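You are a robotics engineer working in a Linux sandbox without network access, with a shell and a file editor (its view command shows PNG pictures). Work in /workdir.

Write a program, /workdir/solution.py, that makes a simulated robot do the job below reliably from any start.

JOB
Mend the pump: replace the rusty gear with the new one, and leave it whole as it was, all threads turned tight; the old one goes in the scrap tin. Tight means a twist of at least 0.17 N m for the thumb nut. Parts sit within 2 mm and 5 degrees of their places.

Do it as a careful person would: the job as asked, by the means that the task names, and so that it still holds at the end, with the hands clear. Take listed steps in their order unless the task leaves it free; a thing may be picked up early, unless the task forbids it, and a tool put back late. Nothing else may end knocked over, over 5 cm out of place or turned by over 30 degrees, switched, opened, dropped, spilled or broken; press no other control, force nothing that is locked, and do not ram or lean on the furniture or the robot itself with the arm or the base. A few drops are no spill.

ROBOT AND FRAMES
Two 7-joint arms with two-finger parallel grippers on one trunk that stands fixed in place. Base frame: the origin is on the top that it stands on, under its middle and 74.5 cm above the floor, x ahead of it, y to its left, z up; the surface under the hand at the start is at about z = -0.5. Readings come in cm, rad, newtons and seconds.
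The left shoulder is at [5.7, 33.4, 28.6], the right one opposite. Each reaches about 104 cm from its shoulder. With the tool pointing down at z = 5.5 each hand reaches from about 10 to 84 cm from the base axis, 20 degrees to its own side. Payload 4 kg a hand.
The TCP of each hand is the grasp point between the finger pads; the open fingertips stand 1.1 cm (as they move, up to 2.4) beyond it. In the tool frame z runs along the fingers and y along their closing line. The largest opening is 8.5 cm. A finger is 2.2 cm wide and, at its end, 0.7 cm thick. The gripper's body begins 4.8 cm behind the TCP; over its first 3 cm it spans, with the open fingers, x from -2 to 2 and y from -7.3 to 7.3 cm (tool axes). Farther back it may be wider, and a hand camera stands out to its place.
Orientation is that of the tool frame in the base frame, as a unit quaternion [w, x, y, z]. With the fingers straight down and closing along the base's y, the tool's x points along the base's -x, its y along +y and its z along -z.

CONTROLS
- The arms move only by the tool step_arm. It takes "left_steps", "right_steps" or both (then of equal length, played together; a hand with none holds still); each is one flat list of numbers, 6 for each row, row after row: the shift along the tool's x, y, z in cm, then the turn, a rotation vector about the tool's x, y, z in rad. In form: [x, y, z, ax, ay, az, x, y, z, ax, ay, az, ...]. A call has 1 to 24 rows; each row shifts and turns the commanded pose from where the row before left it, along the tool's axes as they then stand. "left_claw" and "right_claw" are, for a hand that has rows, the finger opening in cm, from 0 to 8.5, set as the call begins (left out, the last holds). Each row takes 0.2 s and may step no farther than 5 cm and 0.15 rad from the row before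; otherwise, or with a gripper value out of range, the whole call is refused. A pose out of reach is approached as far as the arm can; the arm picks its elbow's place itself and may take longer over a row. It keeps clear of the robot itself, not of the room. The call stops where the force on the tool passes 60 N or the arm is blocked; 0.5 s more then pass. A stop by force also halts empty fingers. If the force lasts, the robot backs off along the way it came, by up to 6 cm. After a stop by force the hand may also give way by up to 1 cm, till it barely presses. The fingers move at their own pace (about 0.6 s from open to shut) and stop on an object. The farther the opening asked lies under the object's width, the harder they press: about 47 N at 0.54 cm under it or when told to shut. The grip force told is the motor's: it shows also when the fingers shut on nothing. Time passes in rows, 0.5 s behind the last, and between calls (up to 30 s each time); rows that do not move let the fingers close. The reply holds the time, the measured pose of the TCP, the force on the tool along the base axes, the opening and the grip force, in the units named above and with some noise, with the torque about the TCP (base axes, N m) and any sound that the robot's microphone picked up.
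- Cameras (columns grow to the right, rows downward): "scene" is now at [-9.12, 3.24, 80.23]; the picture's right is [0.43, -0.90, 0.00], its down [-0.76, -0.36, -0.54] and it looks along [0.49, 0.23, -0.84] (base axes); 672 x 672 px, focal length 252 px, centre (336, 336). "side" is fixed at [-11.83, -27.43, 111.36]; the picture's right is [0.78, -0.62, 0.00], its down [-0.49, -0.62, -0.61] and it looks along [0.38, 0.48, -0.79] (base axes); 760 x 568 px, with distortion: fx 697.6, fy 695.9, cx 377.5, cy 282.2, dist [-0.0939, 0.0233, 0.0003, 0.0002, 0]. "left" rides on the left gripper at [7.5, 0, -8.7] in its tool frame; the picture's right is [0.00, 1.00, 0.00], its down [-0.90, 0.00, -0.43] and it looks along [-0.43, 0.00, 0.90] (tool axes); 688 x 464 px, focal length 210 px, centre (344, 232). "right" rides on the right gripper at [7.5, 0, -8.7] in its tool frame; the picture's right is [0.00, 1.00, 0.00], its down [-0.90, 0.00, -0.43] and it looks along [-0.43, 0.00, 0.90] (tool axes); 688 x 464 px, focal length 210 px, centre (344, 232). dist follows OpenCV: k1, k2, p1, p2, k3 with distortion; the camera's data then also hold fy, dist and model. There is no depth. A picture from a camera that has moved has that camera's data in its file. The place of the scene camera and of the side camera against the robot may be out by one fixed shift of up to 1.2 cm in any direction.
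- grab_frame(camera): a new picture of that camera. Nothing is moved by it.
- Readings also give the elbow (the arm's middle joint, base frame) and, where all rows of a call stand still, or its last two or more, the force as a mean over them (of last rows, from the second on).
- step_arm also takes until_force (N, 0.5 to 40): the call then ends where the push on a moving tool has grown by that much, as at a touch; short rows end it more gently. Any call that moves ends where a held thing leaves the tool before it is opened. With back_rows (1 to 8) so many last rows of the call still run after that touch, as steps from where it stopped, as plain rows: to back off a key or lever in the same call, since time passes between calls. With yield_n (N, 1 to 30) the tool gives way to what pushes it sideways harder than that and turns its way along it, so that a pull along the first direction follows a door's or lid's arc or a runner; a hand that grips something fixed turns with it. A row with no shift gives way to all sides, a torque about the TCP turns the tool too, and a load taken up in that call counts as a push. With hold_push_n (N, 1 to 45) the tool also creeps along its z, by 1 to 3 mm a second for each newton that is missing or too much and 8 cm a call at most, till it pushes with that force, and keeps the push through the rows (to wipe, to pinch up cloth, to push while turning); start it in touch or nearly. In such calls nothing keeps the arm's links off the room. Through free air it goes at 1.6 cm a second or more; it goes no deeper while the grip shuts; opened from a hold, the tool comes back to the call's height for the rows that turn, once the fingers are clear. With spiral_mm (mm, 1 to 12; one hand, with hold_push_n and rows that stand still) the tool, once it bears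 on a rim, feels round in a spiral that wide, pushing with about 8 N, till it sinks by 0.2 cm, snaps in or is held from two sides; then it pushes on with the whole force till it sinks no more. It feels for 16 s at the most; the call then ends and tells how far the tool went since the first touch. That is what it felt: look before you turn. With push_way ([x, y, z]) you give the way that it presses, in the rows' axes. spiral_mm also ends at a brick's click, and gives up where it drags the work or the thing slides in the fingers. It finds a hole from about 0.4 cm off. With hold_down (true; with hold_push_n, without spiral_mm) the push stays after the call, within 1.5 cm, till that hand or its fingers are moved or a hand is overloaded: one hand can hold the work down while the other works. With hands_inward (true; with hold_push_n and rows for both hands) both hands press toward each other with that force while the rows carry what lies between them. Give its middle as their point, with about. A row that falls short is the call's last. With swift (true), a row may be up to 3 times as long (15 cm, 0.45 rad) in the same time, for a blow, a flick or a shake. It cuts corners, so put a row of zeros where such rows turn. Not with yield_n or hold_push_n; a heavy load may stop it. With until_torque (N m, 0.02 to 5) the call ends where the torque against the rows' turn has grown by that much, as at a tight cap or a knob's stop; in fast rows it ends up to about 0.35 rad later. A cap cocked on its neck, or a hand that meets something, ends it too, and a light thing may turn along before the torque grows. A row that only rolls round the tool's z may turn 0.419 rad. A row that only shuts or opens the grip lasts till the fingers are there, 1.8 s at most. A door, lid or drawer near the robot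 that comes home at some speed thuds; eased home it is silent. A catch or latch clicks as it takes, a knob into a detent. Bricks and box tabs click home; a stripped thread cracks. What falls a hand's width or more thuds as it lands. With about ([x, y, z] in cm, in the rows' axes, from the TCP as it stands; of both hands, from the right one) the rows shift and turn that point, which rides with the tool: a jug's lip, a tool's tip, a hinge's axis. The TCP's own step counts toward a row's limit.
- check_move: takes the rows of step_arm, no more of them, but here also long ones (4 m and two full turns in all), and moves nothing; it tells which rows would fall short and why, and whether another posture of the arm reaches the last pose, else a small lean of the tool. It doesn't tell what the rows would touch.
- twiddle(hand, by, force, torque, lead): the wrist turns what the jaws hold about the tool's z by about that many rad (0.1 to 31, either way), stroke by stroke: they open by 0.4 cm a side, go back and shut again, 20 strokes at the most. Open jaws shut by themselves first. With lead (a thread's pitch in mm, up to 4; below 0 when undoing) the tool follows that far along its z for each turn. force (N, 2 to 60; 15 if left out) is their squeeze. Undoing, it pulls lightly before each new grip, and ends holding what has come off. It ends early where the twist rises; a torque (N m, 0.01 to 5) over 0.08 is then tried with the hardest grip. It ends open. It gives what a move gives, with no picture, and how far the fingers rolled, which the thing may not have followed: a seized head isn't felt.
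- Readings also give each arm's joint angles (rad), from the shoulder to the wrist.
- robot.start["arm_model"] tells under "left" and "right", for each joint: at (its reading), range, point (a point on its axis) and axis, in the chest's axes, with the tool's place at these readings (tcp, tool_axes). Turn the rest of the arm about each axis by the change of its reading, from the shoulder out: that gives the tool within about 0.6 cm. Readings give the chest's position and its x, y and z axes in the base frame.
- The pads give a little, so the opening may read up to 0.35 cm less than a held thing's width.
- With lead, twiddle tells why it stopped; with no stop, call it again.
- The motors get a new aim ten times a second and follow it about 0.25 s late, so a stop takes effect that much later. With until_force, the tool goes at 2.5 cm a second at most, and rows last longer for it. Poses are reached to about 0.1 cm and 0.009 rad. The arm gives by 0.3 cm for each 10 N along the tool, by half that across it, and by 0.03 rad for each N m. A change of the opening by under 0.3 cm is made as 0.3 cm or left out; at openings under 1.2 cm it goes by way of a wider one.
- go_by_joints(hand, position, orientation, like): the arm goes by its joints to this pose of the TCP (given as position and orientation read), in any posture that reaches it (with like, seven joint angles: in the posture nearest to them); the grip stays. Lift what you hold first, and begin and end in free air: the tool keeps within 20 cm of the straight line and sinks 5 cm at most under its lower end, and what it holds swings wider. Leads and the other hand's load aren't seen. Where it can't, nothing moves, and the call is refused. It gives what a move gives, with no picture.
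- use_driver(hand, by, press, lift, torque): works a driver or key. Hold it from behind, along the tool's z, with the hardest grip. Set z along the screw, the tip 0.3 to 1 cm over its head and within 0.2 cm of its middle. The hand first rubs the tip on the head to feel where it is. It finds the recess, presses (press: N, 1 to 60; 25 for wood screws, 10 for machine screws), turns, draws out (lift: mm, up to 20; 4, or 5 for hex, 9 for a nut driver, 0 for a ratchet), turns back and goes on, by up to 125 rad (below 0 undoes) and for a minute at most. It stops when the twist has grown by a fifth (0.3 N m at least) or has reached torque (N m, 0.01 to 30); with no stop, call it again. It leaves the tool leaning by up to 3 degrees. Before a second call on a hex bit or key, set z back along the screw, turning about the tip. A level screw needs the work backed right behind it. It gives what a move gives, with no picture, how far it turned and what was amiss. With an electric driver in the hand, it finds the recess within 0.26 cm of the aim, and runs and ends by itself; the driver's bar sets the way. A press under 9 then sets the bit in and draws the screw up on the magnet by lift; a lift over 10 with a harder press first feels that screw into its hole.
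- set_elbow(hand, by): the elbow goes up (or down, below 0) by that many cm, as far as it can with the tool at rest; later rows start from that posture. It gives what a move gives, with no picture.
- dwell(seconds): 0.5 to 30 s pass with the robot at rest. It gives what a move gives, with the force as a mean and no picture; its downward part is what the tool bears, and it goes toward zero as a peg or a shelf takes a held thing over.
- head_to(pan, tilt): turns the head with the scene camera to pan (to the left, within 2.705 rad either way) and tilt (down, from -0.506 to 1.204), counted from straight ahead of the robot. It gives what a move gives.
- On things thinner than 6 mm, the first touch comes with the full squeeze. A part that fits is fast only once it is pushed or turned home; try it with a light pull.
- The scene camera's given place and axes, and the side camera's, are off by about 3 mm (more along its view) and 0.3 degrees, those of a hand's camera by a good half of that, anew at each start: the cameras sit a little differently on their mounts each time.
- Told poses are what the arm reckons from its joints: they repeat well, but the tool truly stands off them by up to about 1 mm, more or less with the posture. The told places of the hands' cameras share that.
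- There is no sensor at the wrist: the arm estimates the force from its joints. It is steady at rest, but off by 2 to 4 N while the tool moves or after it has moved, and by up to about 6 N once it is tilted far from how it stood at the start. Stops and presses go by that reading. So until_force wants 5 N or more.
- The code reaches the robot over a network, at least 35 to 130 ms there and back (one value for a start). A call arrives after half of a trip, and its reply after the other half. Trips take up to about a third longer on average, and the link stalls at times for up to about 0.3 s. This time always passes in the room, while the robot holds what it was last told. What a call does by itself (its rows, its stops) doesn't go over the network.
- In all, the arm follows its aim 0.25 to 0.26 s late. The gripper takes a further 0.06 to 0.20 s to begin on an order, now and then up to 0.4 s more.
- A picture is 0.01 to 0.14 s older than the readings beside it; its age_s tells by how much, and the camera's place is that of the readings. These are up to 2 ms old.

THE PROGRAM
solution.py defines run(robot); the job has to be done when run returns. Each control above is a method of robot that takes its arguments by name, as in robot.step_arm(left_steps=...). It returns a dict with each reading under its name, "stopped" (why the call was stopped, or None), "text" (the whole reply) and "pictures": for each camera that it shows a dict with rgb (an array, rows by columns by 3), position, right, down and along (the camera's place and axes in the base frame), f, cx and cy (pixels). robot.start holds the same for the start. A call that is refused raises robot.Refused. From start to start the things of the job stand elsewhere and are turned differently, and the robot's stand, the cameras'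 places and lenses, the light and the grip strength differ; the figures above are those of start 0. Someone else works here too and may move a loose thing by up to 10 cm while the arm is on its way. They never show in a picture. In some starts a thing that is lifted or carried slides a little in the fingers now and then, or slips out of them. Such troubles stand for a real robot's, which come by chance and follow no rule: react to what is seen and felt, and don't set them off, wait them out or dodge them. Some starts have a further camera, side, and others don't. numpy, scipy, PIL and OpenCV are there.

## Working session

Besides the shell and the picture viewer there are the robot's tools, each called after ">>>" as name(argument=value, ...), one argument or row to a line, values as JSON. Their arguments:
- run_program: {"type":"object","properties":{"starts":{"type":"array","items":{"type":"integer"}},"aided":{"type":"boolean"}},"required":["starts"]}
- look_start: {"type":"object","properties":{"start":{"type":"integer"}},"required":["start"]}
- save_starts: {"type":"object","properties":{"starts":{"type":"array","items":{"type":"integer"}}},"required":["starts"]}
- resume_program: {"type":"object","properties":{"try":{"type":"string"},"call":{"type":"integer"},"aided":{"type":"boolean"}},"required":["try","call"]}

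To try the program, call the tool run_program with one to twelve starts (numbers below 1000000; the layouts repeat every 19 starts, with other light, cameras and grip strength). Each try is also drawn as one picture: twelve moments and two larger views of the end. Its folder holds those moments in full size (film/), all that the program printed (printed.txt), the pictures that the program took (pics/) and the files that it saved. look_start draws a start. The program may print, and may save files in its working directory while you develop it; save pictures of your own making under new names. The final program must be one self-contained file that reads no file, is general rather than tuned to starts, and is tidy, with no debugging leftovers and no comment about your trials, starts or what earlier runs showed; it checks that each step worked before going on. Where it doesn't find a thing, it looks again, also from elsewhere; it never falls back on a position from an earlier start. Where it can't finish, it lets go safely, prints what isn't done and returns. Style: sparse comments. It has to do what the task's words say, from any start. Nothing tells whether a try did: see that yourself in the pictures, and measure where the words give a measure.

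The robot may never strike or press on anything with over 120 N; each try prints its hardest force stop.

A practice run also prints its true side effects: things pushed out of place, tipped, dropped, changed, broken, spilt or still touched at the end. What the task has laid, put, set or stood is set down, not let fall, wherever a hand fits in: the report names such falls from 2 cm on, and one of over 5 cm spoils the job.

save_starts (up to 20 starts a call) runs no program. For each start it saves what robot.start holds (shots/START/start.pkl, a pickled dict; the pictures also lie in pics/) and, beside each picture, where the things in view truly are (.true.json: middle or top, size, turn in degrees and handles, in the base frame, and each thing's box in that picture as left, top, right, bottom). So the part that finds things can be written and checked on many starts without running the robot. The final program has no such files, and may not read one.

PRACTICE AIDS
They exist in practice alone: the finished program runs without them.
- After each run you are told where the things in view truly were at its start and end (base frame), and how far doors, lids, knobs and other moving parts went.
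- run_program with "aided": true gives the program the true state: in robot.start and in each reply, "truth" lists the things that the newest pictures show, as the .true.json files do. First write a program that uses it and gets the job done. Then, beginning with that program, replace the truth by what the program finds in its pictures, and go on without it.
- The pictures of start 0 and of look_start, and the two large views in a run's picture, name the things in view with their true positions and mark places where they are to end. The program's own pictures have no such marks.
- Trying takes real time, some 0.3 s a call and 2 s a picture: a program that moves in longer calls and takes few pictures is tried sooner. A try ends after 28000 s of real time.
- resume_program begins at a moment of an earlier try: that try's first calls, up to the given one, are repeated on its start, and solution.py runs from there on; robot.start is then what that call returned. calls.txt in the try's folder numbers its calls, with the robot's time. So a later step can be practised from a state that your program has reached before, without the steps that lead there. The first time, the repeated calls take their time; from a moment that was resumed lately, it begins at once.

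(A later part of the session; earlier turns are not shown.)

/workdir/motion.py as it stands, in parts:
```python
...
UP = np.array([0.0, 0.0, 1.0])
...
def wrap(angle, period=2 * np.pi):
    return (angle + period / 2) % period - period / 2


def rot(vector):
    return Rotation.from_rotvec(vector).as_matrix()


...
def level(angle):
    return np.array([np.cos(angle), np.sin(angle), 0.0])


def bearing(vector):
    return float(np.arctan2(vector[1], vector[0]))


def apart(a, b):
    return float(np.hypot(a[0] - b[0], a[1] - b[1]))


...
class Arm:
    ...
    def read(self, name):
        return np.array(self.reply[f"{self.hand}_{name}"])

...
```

View /tmp/b.png

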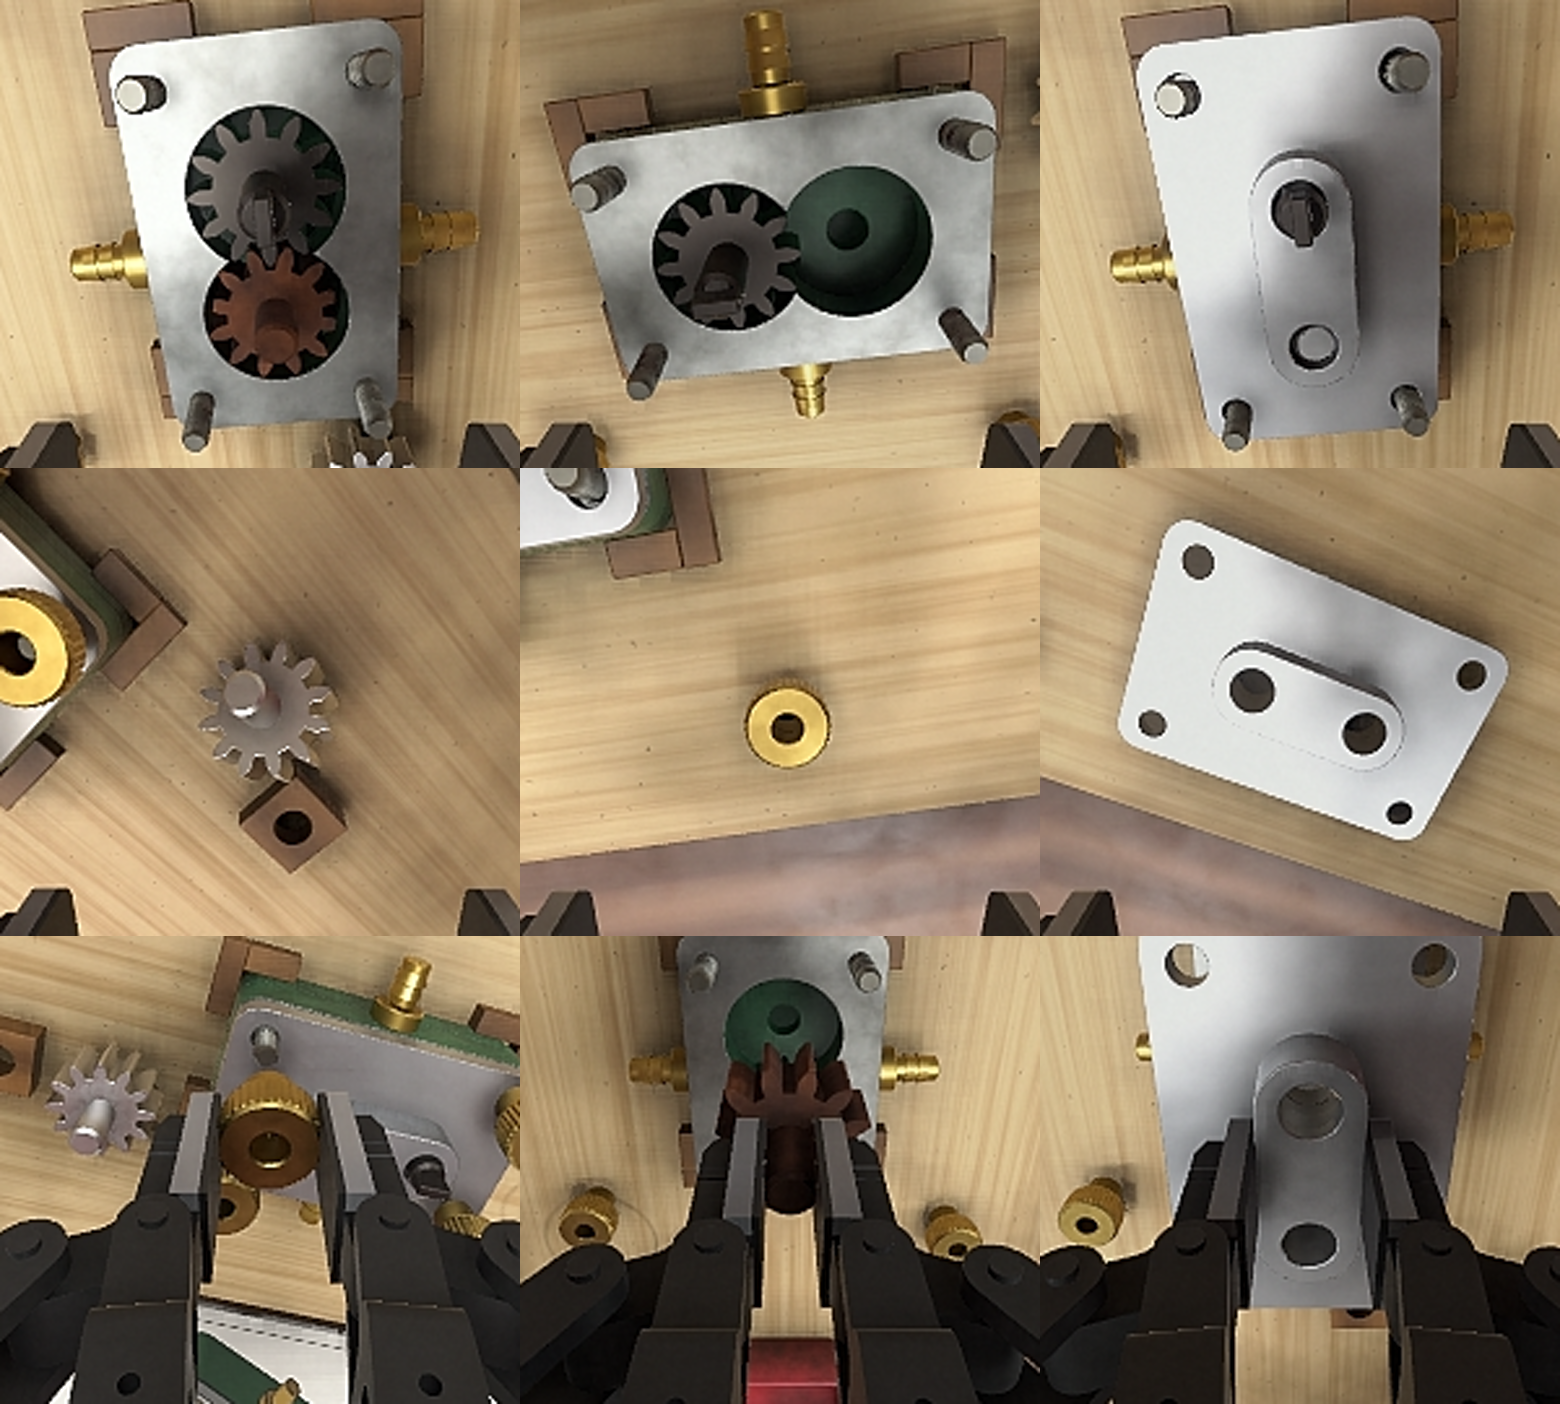

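```bash
cd /workdir && cat > vision.py <<'E'


def frame(p, R=np.eye(3)):
    T = np.eye(4)
    T[:3, :3], T[:3, 3] = R, p
    return T


def carry(T, points):
    return np.asarray(points, float) @ T[:3, :3].T + T[:3, 3]


def outline(x, y, half_x, half_y, radius, z, gap=0.25):
    """Points and tangents round a rectangle grown by radius: a disc, a slot or a plate."""
    fine = []
    for quarter, (sx, sy) in enumerate([(1, 1), (-1, 1), (-1, -1), (1, -1)]):
        angle = (quarter + np.linspace(0, 1, 16)) * np.pi / 2
        fine += zip(x + sx * half_x + radius * np.cos(angle), y + sy * half_y + radius * np.sin(angle))
    return resample(np.array(fine), z, gap)


def resample(loop, z, gap):
    loop = np.c_[loop, np.full(len(loop), z)]
    loop = np.r_[loop, loop[:1]]
    run = np.r_[0, np.cumsum(np.linalg.norm(np.diff(loop, axis=0), axis=1))]
    count = 12 * int(np.ceil(run[-1] / gap / 12))
    marks = (np.arange(count) + 0.5) * run[-1] / count
    before, after = (np.stack([np.interp(marks + d, run, c) for c in loop.T], 1) for d in (-0.02, 0.02))
    return np.c_[(before + after) / 2, (after - before) / 0.04]


def hidden(points, eye, solids):
    """Which points the solids (x, y, half x, half y, radius, foot, top) hide from the eye."""
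    ray = eye - points + 1e-9
    out = np.zeros(len(points), bool)
    for x, y, hx, hy, radius, foot, top in solids:
        low = ([x - hx - radius, y - hy - radius, foot + 0.03] - points) / ray
        high = ([x + hx + radius, y + hy + radius, top - 0.03] - points) / ray
        enter = np.maximum(np.minimum(low, high).max(1), 0)
        leave = np.minimum(np.maximum(low, high).min(1), 1)
        for share in np.linspace(0, 1, 7):
            q = points + (enter + share * (leave - enter))[:, None] * ray
            beyond = np.maximum(np.abs(q[:, :2] - [x, y]) - [hx, hy], 0)
            out |= (enter < leave) & (np.hypot(*beyond.T) < radius - 0.02)
    return out


def sample(image, pixels):
    flat = np.float32(pixels).reshape(-1, 2)
    padded = np.resize(flat, (len(flat) // 1024 + 1, 1024, 2))
    values = cv2.remap(image, padded, None, cv2.INTER_LINEAR)
    return values.reshape((-1,) + image.shape[2:])[:len(flat)].reshape(pixels.shape[:-1] + image.shape[2:])


def blur(image, sigma):
    return cv2.GaussianBlur(np.float32(image), (0, 0), sigma)


class View:
    """A picture with its camera. mount is the camera's error on its mount: shift, then turn."""

    def __init__(self, picture, mount=np.zeros(6), hand=None):
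        axes = np.array([picture[name] for name in ("right", "down", "along")]).T
        self.told, self.mount, self.hand = frame(picture["position"], axes), mount, hand
        self.focal, self.centre = picture["f"], np.array([picture["cx"], picture["cy"]]) - 0.5
        self.size = np.array(picture["rgb"].shape[1::-1])
        self.rgb = blur(picture["rgb"], 0.7)
        self.tone = np.sqrt(self.rgb + 8)
        gy, gx = np.gradient(self.tone, axis=(0, 1))
        xx, yy, xy = (blur((a * b).sum(2), 0.7) for a, b in ((gx, gx), (gy, gy), (gx, gy)))
        self.grain = np.dstack([xx - yy, 2 * xy]) / (xx + yy + 0.06)[..., None]

    @property
    def camera(self):
        return self.told @ frame(self.mount[:3], rot(self.mount[3:]))

    def project(self, points):
        q = carry(np.linalg.inv(self.camera), points)
        return self.centre + self.focal * q[..., :2] / np.maximum(q[..., 2:], 0.5)
E
cat > t0.py <<'E'
exec(open('motion.py').read()+open('vision.py').read())
import pickle
S=pickle.load(open('runs/007_start9/shots.pkl','rb'))
def g(n,k=0,S=S): return [s for s in S if s['name']==n][k]
def rect(s,name,z,c=(0,0),half=3,px=80):
    t=[t for t in s['truth'] if t['name']==name][0]
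    T=frame([*t['centre'][:2],t['foot_top_z'][0]],rot(UP*np.radians(t['yaw'])))
    u=np.arange(-half*px,half*px)/px
    X=np.stack([*np.meshgrid(u+c[0],-u+c[1]),np.full((len(u),)*2,z)],-1)
    im=sample(s['rgb'],View(s).project(carry(T,X))).copy()
    for k in range(0,len(u),px//2): im[k,::6]=(0,255,255); im[::6,k]=(0,255,255)
    return im
c=[rect(g('gear',0),'new gear',2.7),rect(g('empty',1),'drive gear',2.7),rect(g('empty',1),'pump body',3.2,(3,1)),rect(g('cover',1),'pump cover',0.8,(3,1)),rect(g('cover',1),'pump cover',2.3,(1,0)),rect(g('open',0),'rusty gear',2.7)]
cv2.imwrite('/tmp/b.png',np.vstack([np.hstack(c[i*3:i*3+3]) for i in range(2)])[:,:,::-1])
E
python3 t0.py
```

```text
(no output)
```

View /tmp/b.png

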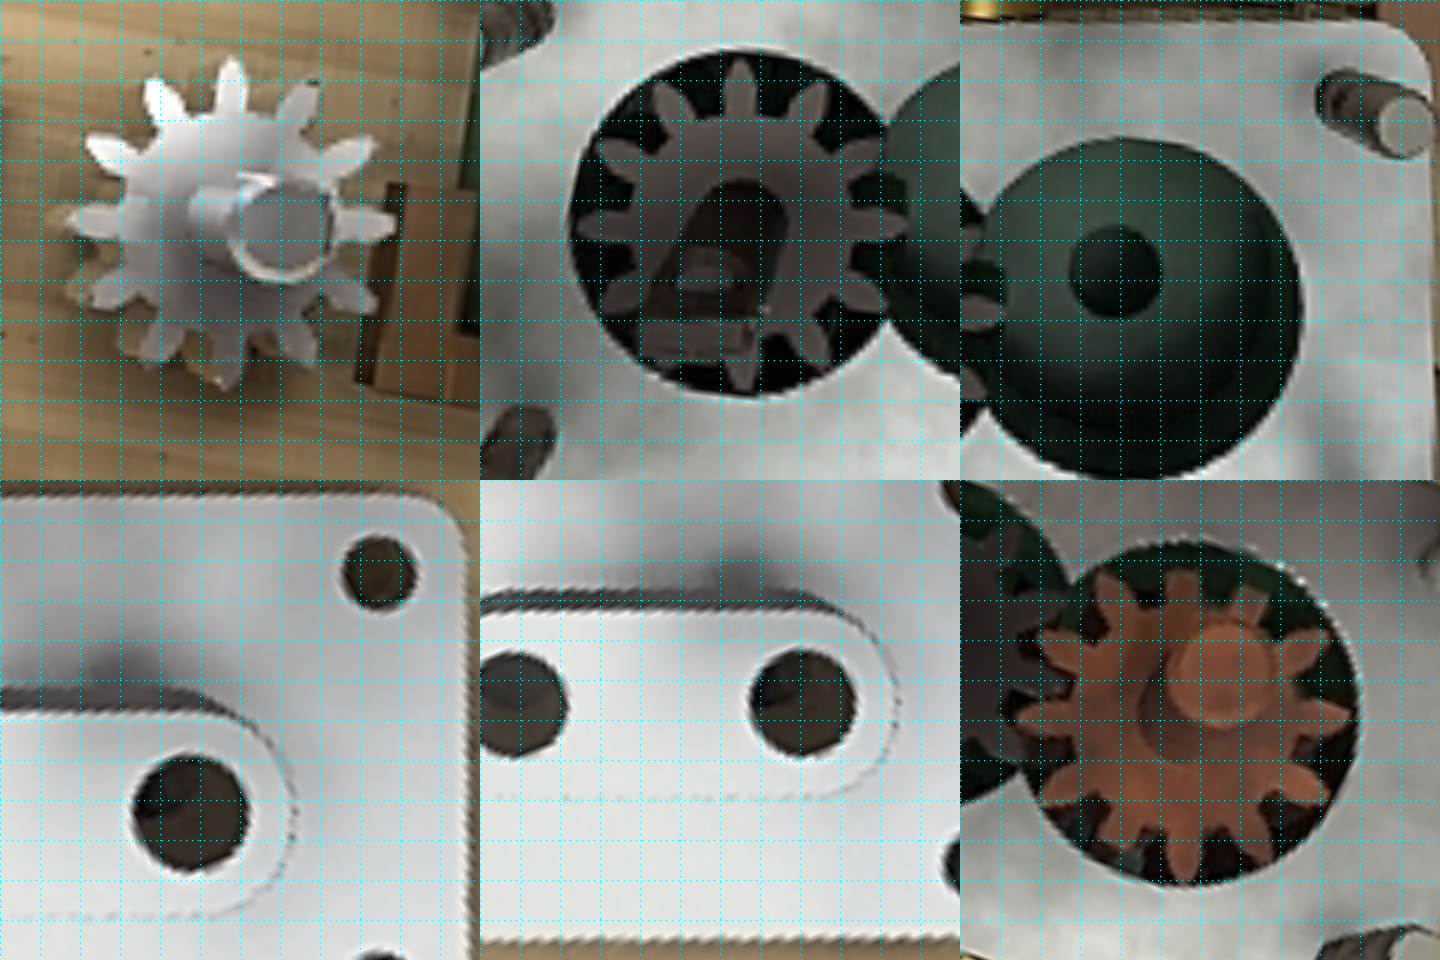

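```bash
cd /workdir && cat >> vision.py <<'E'

    def sees(self, points):
        """Which points lie in the picture and not behind the gripper."""
        pixels = self.project(points)
        inside = ((pixels > 6) & (pixels < self.size - 7)).all(-1)
        if self.hand is None:
            return inside
        pose, opening = self.hand
        back = np.linalg.inv(pose)
        return inside & ~hidden(carry(back, points), carry(back, self.camera[:3, 3]), gripper(opening))

    def edges(self, part, pose, others=()):
        """The part's visible edges: points, their pixels and their normals in the picture."""
        eye = self.camera[:3, 3]
        edges = part.edges(carry(np.linalg.inv(pose), eye))
        points, ahead = carry(pose, edges[:, :3]), carry(pose, edges[:, :3] + 0.01 * edges[:, 3:])
        keep = self.sees(points)
        for other, place in others:
            back = np.linalg.inv(place)
            keep &= ~hidden(carry(back, points), carry(back, eye), other.solids)
        pixels = self.project(points[keep])
        along = self.project(ahead[keep]) - pixels
        along /= np.linalg.norm(along, axis=1, keepdims=True) + 1e-12
        return points[keep], pixels, np.c_[-along[:, 1], along[:, 0]]

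    def agreement(self, pixels, normals):
        """1 where the picture has an edge that runs as expected, down to -1 where one runs across."""
        wanted = np.c_[normals[:, 0] ** 2 - normals[:, 1] ** 2, 2 * normals[:, 0] * normals[:, 1]]
        return (sample(self.grain, pixels) * wanted).sum(-1)

    def edge_offsets(self, pixels, normals, span):
        """How far along each normal the nearest clear edge lies, and how much to trust it."""
        steps = np.arange(-span - 1, span + 1.01, 0.5)
        profile = sample(self.tone, pixels[:, None] + steps[:, None] * normals[:, None])
        slope = np.linalg.norm(profile[:, 2:] - profile[:, :-2], axis=2)
        left, middle, right, steps = slope[:, :-2], slope[:, 1:-1], slope[:, 2:], steps[2:-2]
        peaks = middle * (middle >= left) * (middle > right)
        best = np.arange(len(pixels)), (peaks * np.exp(-0.7 * (steps / span) ** 2)).argmax(1)
        bend = np.maximum(2 * middle[best] - left[best] - right[best], 1e-6)
        offsets = steps[best[1]] + np.clip(0.25 * (right[best] - left[best]) / bend, -0.25, 0.25)
        aligned = np.clip(self.agreement(pixels + offsets[:, None] * normals, normals), 0, 1)
        return offsets, aligned * np.minimum(peaks[best] / 0.8, 1)


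def fingertip(opening):
    return 2.4 - 1.3 * (opening / 8.5) ** 2.3


def gripper(opening):
    tip, solids = fingertip(opening), [(0, 0, 0, 1, 3.7, -14, -6.0)]
    for side in (-1, 1):
        solids.append((0, side * (opening / 2 + 0.6), 1.1, 0.6, 0.12, tip - 3.9, tip + 0.15))
        solids.append((0, side * (opening / 2 + 2.2), 1.5, 1.9, 0.2, -7, tip - 2.8))
    return solids


class Part:
    """A rigid shape: its sharp edges, the solids that it is made of, and how it can lie on a top.

    rests lists the tilt of its axis and the height of its middle for each way of lying.
    """

    def __init__(self, name, rims, solids, middle=0.0, period=0.0, rests=()):
        self.name, self.rims, self.solids = name, np.vstack(rims), solids
        self.middle, self.period, self.rests = middle, period, rests

    def edges(self, eye):
        edges = [self.rims]
        for x, y, hx, hy, radius, foot, top in self.solids:
            reach = apart(eye, (x, y))
            if hx == hy == 0 and radius < min(1.3, reach):
                for side in (-1, 1):
                    flank = [x, y, 0] + radius * level(bearing(eye - [x, y, 0]) + side * np.arccos(radius / reach))
                    edges += [np.r_[flank + z * UP, UP] for z in np.arange(foot + 0.2, top - 0.15, 0.3)]
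        edges = np.vstack(edges)
        return edges[~hidden(edges[:, :3], eye, self.solids)]

    def centre(self, pose):
        return carry(pose, self.middle * UP)


def disc(x, y, radius, z, gap=0.2):
    return outline(x, y, 0, 0, radius, z, gap)


def teeth(z, gap):
    flank = [(1.39, 0.19), (1.72, 0.2), (1.92, 0.14), (2.08, 0.06)]
    tooth = np.array([(r, -w, 0) for r, w in flank] + [(r, w, 0) for r, w in flank[::-1]])
    return resample(np.vstack([tooth @ rot(UP * k * TOOTH).T for k in range(12)])[:, :2], z, gap)


# The parts' sizes in cm. The pump's x axis runs from the drive gear to the gear that is changed.
STUDS = [(4.5, -2.6), (-4.5, 2.6), (-4.5, -2.6), (4.5, 2.6)]
AXLE, TOOTH, PITCH = 1.8, np.pi / 6, 0.125
GEAR_SEAT, COVER_SEAT, NUT_SEAT, THREAD_TOP, STUD_TOP = 0.5, 3.2, 4.0, 4.8, 5.5
POCKETS = np.vstack([disc(x, 0, 2.18, COVER_SEAT) for x in (-AXLE, AXLE)])

BODY = Part(
    "pump body",
    [outline(0, 0, 4.8, 2.8, 0.8, COVER_SEAT, 0.35), POCKETS[np.hypot(abs(POCKETS[:, 0]) - AXLE, POCKETS[:, 1]) > 2.15]],
    [(0, 0, 4.8, 2.8, 0.8, 0, COVER_SEAT)] + [(x, y, 0, 0, 0.38, COVER_SEAT, STUD_TOP) for x, y in STUDS],
)
COVER = Part(
    "cover",
    [outline(0, 0, 4.8, 2.8, 0.8, 0.78, 0.35), outline(0, 0, AXLE, 0, 1.2, 2.28, 0.5)]
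    + [disc(x, 0, 0.67, 2.3) for x in (-AXLE, AXLE)] + [disc(x, y, 0.47, 0.8, 0.3) for x, y in STUDS],
    [(0, 0, 4.8, 2.8, 0.8, 0, 0.8), (0, 0, AXLE, 0, 1.2, 0.8, 2.3)],
    middle=0.8, period=np.pi, rests=[(0, 0.8)],
)
NUT = Part(
    "thumb nut",
    [disc(0, 0, 1.17, 2.37), disc(0, 0, 0.46, 2.4, 0.13), disc(0, 0, 1.19, 1.15, 0.35), disc(0, 0, 0.7, 0), disc(0, 0, 0.46, 0)],
    [(0, 0, 0, 0, 1.19, 1.15, 2.37), (0, 0, 0, 0, 0.7, 0, 1.15)],
    middle=1.2, rests=[(0, 1.2), (90, 1.2), (66, 1.13), (180, 1.2)],
)
GEAR = Part(
    "gear",
    [teeth(2.68, 0.2), disc(0, 0, 0.57, 4.67), teeth(1.0, 0.5), disc(0, 0, 0.55, 0)],
    [(0, 0, 0, 0, 1.95, 1.0, 2.68), (0, 0, 0, 0, 0.6, 2.68, 4.67), (0, 0, 0, 0, 0.6, 0, 1.0)],
    middle=1.85, period=TOOTH, rests=[(0, 1.85), (31, 1.83), (90, 2.03), (128, 2.15), (180, 2.85)],
)

LEVEL = np.array([1, 1, 1, 0, 0, 0.2])
FREE = np.array([1, 1, 1, 0.2, 0.2, 0.2])
MOUNT = np.array([0.2, 0.2, 0.3, 0.003, 0.003, 0.003])


def match(views, part, pose, others=()):
    """How well the pictures show the part at this pose: about 0 for nothing, 1 at best."""
    votes = np.concatenate([view.agreement(*view.edges(part, pose, others)[1:]) for view in views])
    return votes.sum() / max(len(votes), 20 * len(views))


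def refine(views, part, pose, freedom=LEVEL, others=(), spans=(4, 3, 2, 1.5, 1.5), mount=None):
    """Pull the part's edges onto the pictures' edges; with mount, calibrate the camera as well.

    freedom is how far the pose may go along and about the base axes.
    """
    loose = np.r_[freedom, MOUNT * (mount is not None)] + 1e-7
    moved = np.r_[np.zeros(6), np.zeros(6) if mount is None else mount]
    for span in spans:
        slopes, offsets, trust, pivot = [], [], [], part.centre(pose)
        for view in views:
            points, pixels, normals = view.edges(part, pose, others)
            offset, weight = view.edge_offsets(pixels, normals, span)
            pull = np.stack([((view.project(points + 0.01 * e) - pixels) * normals).sum(1) for e in np.eye(3)], 1) / 0.01
            axes, eye = view.camera[:3, :3], view.camera[:3, 3]
            slopes.append(np.c_[pull, np.cross(points - pivot, pull), -pull @ axes, -np.cross(points - eye, pull) @ axes])
            offsets.append(offset)
            trust.append(weight)
        slopes, offsets, trust = np.vstack(slopes) * loose, np.concatenate(offsets), np.concatenate(trust)
        change = np.zeros(12)
        for _ in range(5):
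            weighted = slopes.T * trust / (1 + ((offsets - slopes @ change) / (0.3 * span)) ** 2)
            change = np.linalg.solve(weighted @ slopes + np.eye(12), weighted @ offsets - moved / loose)
        change *= loose
        moved += change
        pose = frame(pivot + change[:3], rot(change[3:6])) @ frame(-pivot) @ pose
        if mount is not None:
            mount += change[6:]
    return pose
E
cat > tv.py <<'E'
exec(open('motion.py').read()+open('vision.py').read())
import pickle,glob,time,sys
np.set_printoptions(precision=3,suppress=True,linewidth=200)
def load(d): return pickle.load(open(d+'/shots.pkl','rb'))
def mk(s,m): return View(s,m,(frame(s['p'],s['R']),s['w']))
def tpose(s,name,k=0):
    t=[t for t in s['truth'] if t['name']==name][k]
    return frame([*t['centre'][:2],t['centre'][2]-t['size'][2]/2],rot(UP*np.radians(t['yaw'])))
def draw(v,items,half=90,k=2.6,others=()):
    c=v.project(items[0][0].centre(items[0][1]))
    M=np.array([[k,0,k*(half-c[0])],[0,k,k*(half-c[1])]])
    im=cv2.warpAffine(np.uint8(v.rgb),M,(int(2*half*k),)*2,flags=cv2.INTER_CUBIC)
    for part,pose in items:
        for u in v.edges(part,pose,others)[1]:
            cv2.circle(im,tuple(np.int32((M@np.r_[u,1])*16)),12,(0,255,0),-1,cv2.LINE_AA,4)
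    return im
def sheet(c,n=3,f='/tmp/b.png'):
    c=c+[c[0]*0]*(-len(c)%n)
    cv2.imwrite(f,np.vstack([np.hstack(c[i:i+n]) for i in range(0,len(c),n)])[:,:,::-1])
def calib(S):
    m=np.zeros(6)
    sh=[s for s in S if s['name']=='pump']; V=[mk(s,m) for s in sh]
    T=T0=tpose(sh[0],'pump cover')
    for sp in ((6,5,4,3),(2,1.5,1.5)):
        nuts=[(NUT,T@frame([x,y,0.9])) for x,y in STUDS]
        T=refine(V,COVER,T,LEVEL,nuts,sp,m)
    return m,V,T,T0,nuts,sh
def err(T,T0,per=360): return np.r_[T[:3,3]-T0[:3,3],wrap(np.degrees(bearing(T[:3,0])-bearing(T0[:3,0])),per)]
E
cat > t1.py <<'E'
exec(open('tv.py').read())
ims=[]
for d in sorted(glob.glob('runs/00[79]*')):
    S=load(d); t=time.time()
    m,V,T,T0,nuts,sh=calib(S)
    N=[refine(V,NUT,p,[1,1,1,0,0,0],[(COVER,T)]) for _,p in nuts]
    L=np.array([(np.linalg.inv(T)@n)[:3,3]-[x,y,0.8] for n,(x,y) in zip(N,STUDS)])
    tn=[min([t for t in sh[0]['truth'] if t['name']=='thumb nut'],key=lambda t:apart(t['centre'],n[:3,3])) for n in N]
    ph=[((t['yaw']-np.degrees(bearing(T0[:3,0]))+1)%360)/360*.125 for t in tn]
    print(d[9:],m[:3].round(2),(m[3:]*1000).round(),err(T,T0).round(2),round(match(V,COVER,T,nuts),2),np.abs(L[:,:2]).max().round(3),wrap(L[:,2]-ph,.125),min(round(match(V,NUT,n,[(COVER,T)]),2) for n in N))
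    ims.append(draw(V[1],[(COVER,T)]+[(NUT,n) for n in N],110,2.3,[(NUT,n) for n in N]))
sheet(ims[:6])
E
python3 t1.py
```

```text
start13 [0.02 0.01 0.02] [-1. -1. -0.] [ 0.04  0.03 -0.16  0.4 ] 0.82 0.038 [ 0.008 -0.016 -0.001  0.023] 0.77
start5 [-0.04  0.26  0.24] [-3. -1. -0.] [ 0.05  0.03  0.39 -0.08] 0.84 0.041 [-0.043 -0.061  0.    -0.007] 0.75
start9 [-0.2   0.05  0.07] [-0. -1. -0.] [-0.01 -0.01 -0.08  0.42] 0.79 0.027 [0.031 0.042 0.047 0.028] 0.72
start20 [-0.02 -0.19 -0.22] [ 0. -0. -0.] [ 0.03 -0.02 -0.42 -0.32] 0.8 0.035 [ 0.025 -0.013  0.013  0.009] 0.75
start21 [-0.19  0.02 -0.02] [ 0. -1. -0.] [ 0.02  0.04 -0.1   0.19] 0.79 0.017 [ 0.047 -0.036  0.017  0.012] 0.73
start22 [0.21 0.07 0.12] [-2.  1.  0.] [-0.03  0.06 -0.05  0.02] 0.79 0.035 [ 0.053 -0.023 -0.01   0.018] 0.73
start23 [-0.05  0.02 -0.01] [-0. -0.  0.] [ 0.04  0.01  0.13 -0.21] 0.81 0.024 [ 0.016 -0.001 -0.001  0.021] 0.78
start25 [-0.04 -0.02  0.01] [1. 0. 0.] [ 0.02 -0.03 -0.22 -0.53] 0.84 0.033 [ 0.017 -0.039  0.029  0.011] 0.78
start26 [ 0.01 -0.17 -0.17] [-0.  0.  0.] [-0.02  0.01 -0.19  0.11] 0.8 0.034 [-0.053 -0.02  -0.008  0.001] 0.74
start27 [ 0.06  0.01 -0.  ] [-0.  0.  0.] [-0.01  0.01  0.07 -0.28] 0.83 0.031 [-0.061 -0.017  0.048  0.024] 0.77
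start29 [-0.24 -0.04 -0.03] [-2. -3. -1.] [0.02 0.01 0.01 0.11] 0.79 0.417 [ 0.034 -0.028 -0.037  0.036] 0.73
start31 [-0.05  0.05  0.11] [-1. -0. -0.] [-0.01 -0.05  0.12 -0.26] 0.81 0.027 [ 0.014 -0.011 -0.038  0.037] 0.78
start35 [0.2  0.02 0.04] [-1.  1.  0.] [-0.01 -0.07 -0.02  0.24] 0.83 0.036 [ 0.048 -0.052 -0.016  0.045] 0.76
start36 [-0.23 -0.23 -0.26] [-1. -1. -0.] [-0.02  0.04 -0.15  0.19] 0.84 0.035 [ 0.062 -0.024  0.016  0.017] 0.76
start37 [-0.02 -0.09 -0.02] [-0.  0. -0.] [-0.06  0.09  0.2   0.28] 0.79 0.038 [ 0.025 -0.044  0.01  -0.026] 0.75
```

View /tmp/b.png

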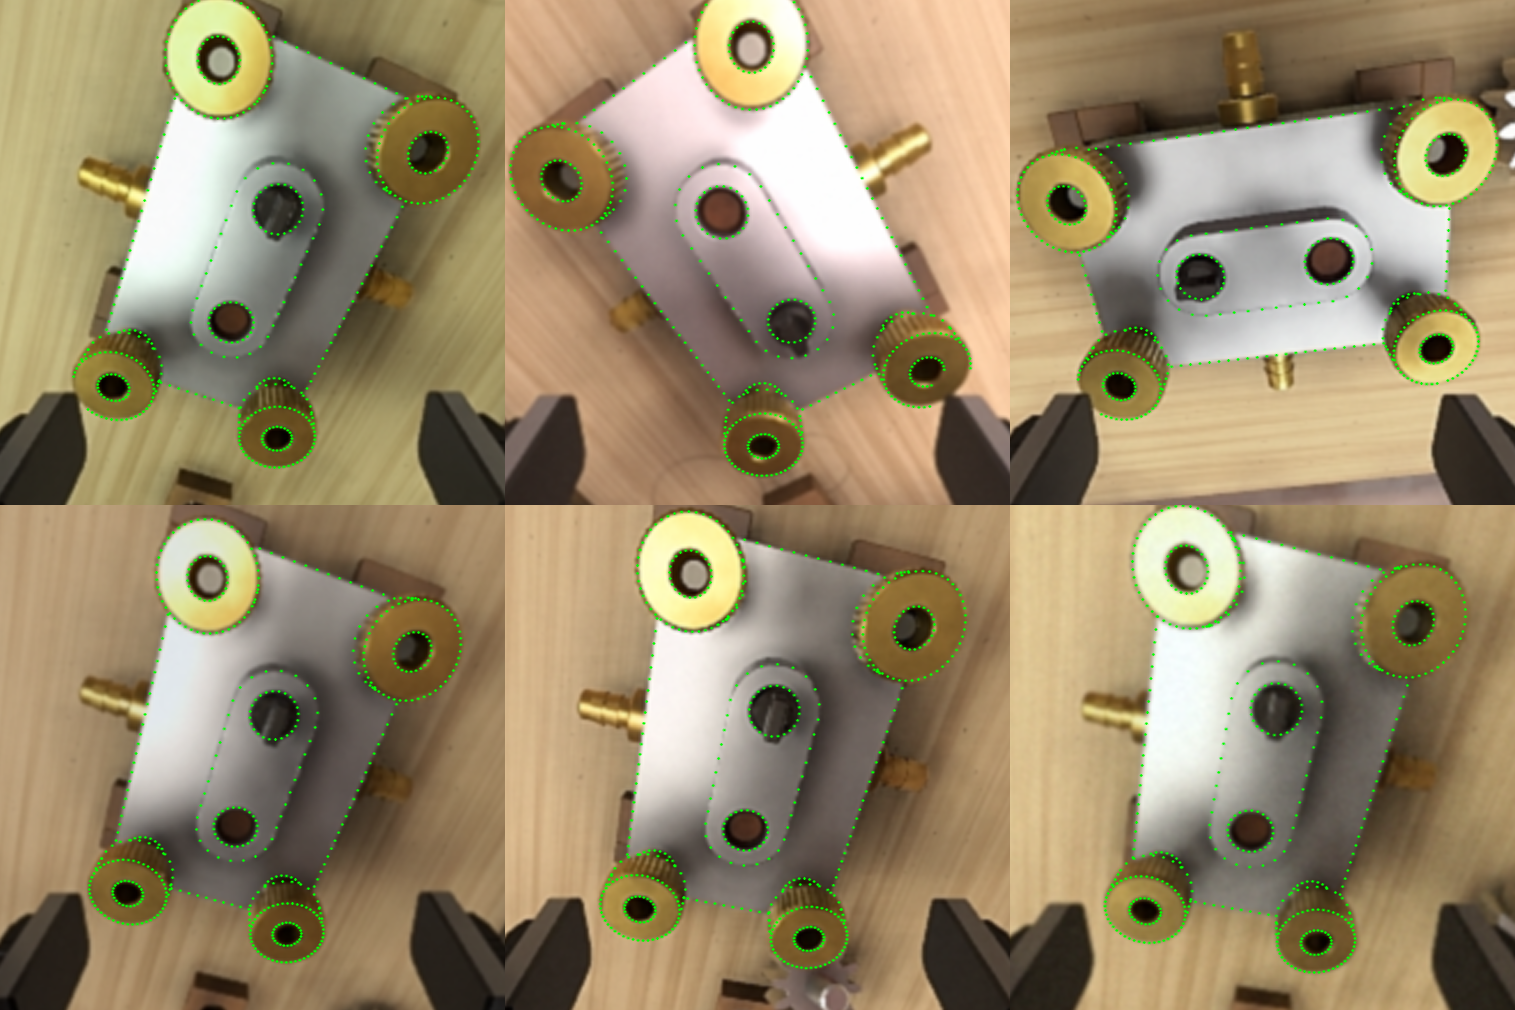

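```bash
cd /workdir && ls && cat motion.py
```

```text
base.py
dev.py
exp.py
exp_full.py
motion.py
pics
runs
shots
solution.py
start0
summ.py
t0.py
t1.py
tv.py
vision.py
import cv2
import numpy as np
from scipy.spatial.transform import Rotation

UP = np.array([0.0, 0.0, 1.0])
FLIP = np.diag([1.0, -1.0, -1.0])
STILL = [0.0] * 6
SHORT = "out of reach"


class Trouble(Exception):
    pass


def wrap(angle, period=2 * np.pi):
    return (angle + period / 2) % period - period / 2


def rot(vector):
    return Rotation.from_rotvec(vector).as_matrix()


def rotvec(matrix):
    return Rotation.from_matrix(matrix).as_rotvec()


def level(angle):
    return np.array([np.cos(angle), np.sin(angle), 0.0])


def bearing(vector):
    return float(np.arctan2(vector[1], vector[0]))


def apart(a, b):
    return float(np.hypot(a[0] - b[0], a[1] - b[1]))


def swing(axis):
    """The rotation vector that tips the vertical onto axis."""
    normal = np.cross(UP, axis)
    size = np.linalg.norm(normal)
    return normal / max(size, 1e-9) * np.arctan2(size, axis[2])


def tool(heading, lean=(0, 0, 0)):
    """Fingers down, the camera on the side of heading, then tipped by lean."""
    return rot(lean) @ rot(UP * heading) @ FLIP


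def heading_and_lean(R):
    lean = swing(-R[:, 2])
    return bearing(rot(-lean) @ R[:, 0]), lean


class Arm:
    def __init__(self, robot, hand, reply):
        self.robot, self.hand, self.reply = robot, hand, reply
        chest = np.array(robot.start["chest position"])
        self.shoulder = chest + robot.start["arm_model"][hand]["point"][1]
        self.resync()

    def read(self, name):
        return np.array(self.reply[f"{self.hand}_{name}"])

    @property
    def p(self):
        return self.read("position")

    @property
    def R(self):
        return Rotation.from_quat(np.roll(self.read("orientation"), -1)).as_matrix()

    @property
    def width(self):
        return float(self.read("gripper_width"))

    @property
    def heading(self):
        return heading_and_lean(self.aim_R)[0]

    def resync(self):
        self.aim, self.aim_R = self.p, self.R

    def outward(self, p):
        return bearing(p - self.shoulder)

    def wrist(self, p, heading):
        """Roughly the last joint's angle, which cannot pass half a turn."""
        return wrap(heading - self.outward(p))

    def step(self, rows, claw=None, **options):
        if claw is not None:
            options[f"{self.hand}_claw"] = float(claw)
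        rows = np.reshape(rows, (-1, 6))
        for first in range(0, len(rows), 24):
            part = rows[first:first + 24]
            options[f"{self.hand}_steps"] = part.ravel().tolist()
            self.reply = self.robot.step_arm(**options)
            stop = self.reply["stopped"] or ("out of reach" in self.reply["text"] and SHORT)
            if stop:
                self.resync()
                return stop
            for row in part:
                self.aim = self.aim + self.aim_R @ row[:3]
                self.aim_R = self.aim_R @ rot(row[3:])
        return None

    def rows(self, poses, pace=4.0):
        rows, p0, R0 = [], self.aim, self.aim_R
        for p1, R1 in poses:
            (h0, lean0), (h1, lean1) = heading_and_lean(R0), heading_and_lean(R1)
            turn = self.wrist(p1, h1) - self.wrist(p0, h0) + wrap(self.outward(p1) - self.outward(p0))
            angle = abs(turn) + np.linalg.norm(lean1 - lean0)
            count = int(max(np.linalg.norm(p1 - p0) / pace, angle / 0.145)) + 1
            shift = (p1 - p0) / count
            for share in np.arange(1, count + 1) / count:
                R = tool(h0 + share * turn, lean0 + share * (lean1 - lean0))
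                rows.append(np.r_[R0.T @ shift, rotvec(R0.T @ R)].round(7))
                R0 = R
            p0 = p1
        return rows

    def move(self, p, R=None, pace=4.0, **options):
        return self.step(self.rows([(p, self.aim_R if R is None else R)], pace), **options)

    def claw(self, opening):
        return self.step([STILL], claw=opening)

    def rest(self, count=3):
        return self.step([STILL] * count)

    def settle(self):
        """In free air: take out what is left between the aim and the measured pose."""
        p, R = self.aim, self.aim_R
        self.rest(2)
        for _ in range(3):
            if np.linalg.norm(self.p - p) < 0.05 and np.linalg.norm(rotvec(R.T @ self.R)) < 0.008:
                break
            self.resync()
            self.step(self.rows([(p, R)]) + [STILL] * 2)

    def twist(self, angle, advance=0.0, claw=None, pace=0.4, **options):
        count = int(abs(angle) / pace) + 1
        rows = [[0, 0, advance / count, 0, 0, angle / count]] * count
        return self.step(rows if claw is None else [STILL] + rows, claw, **options)
```

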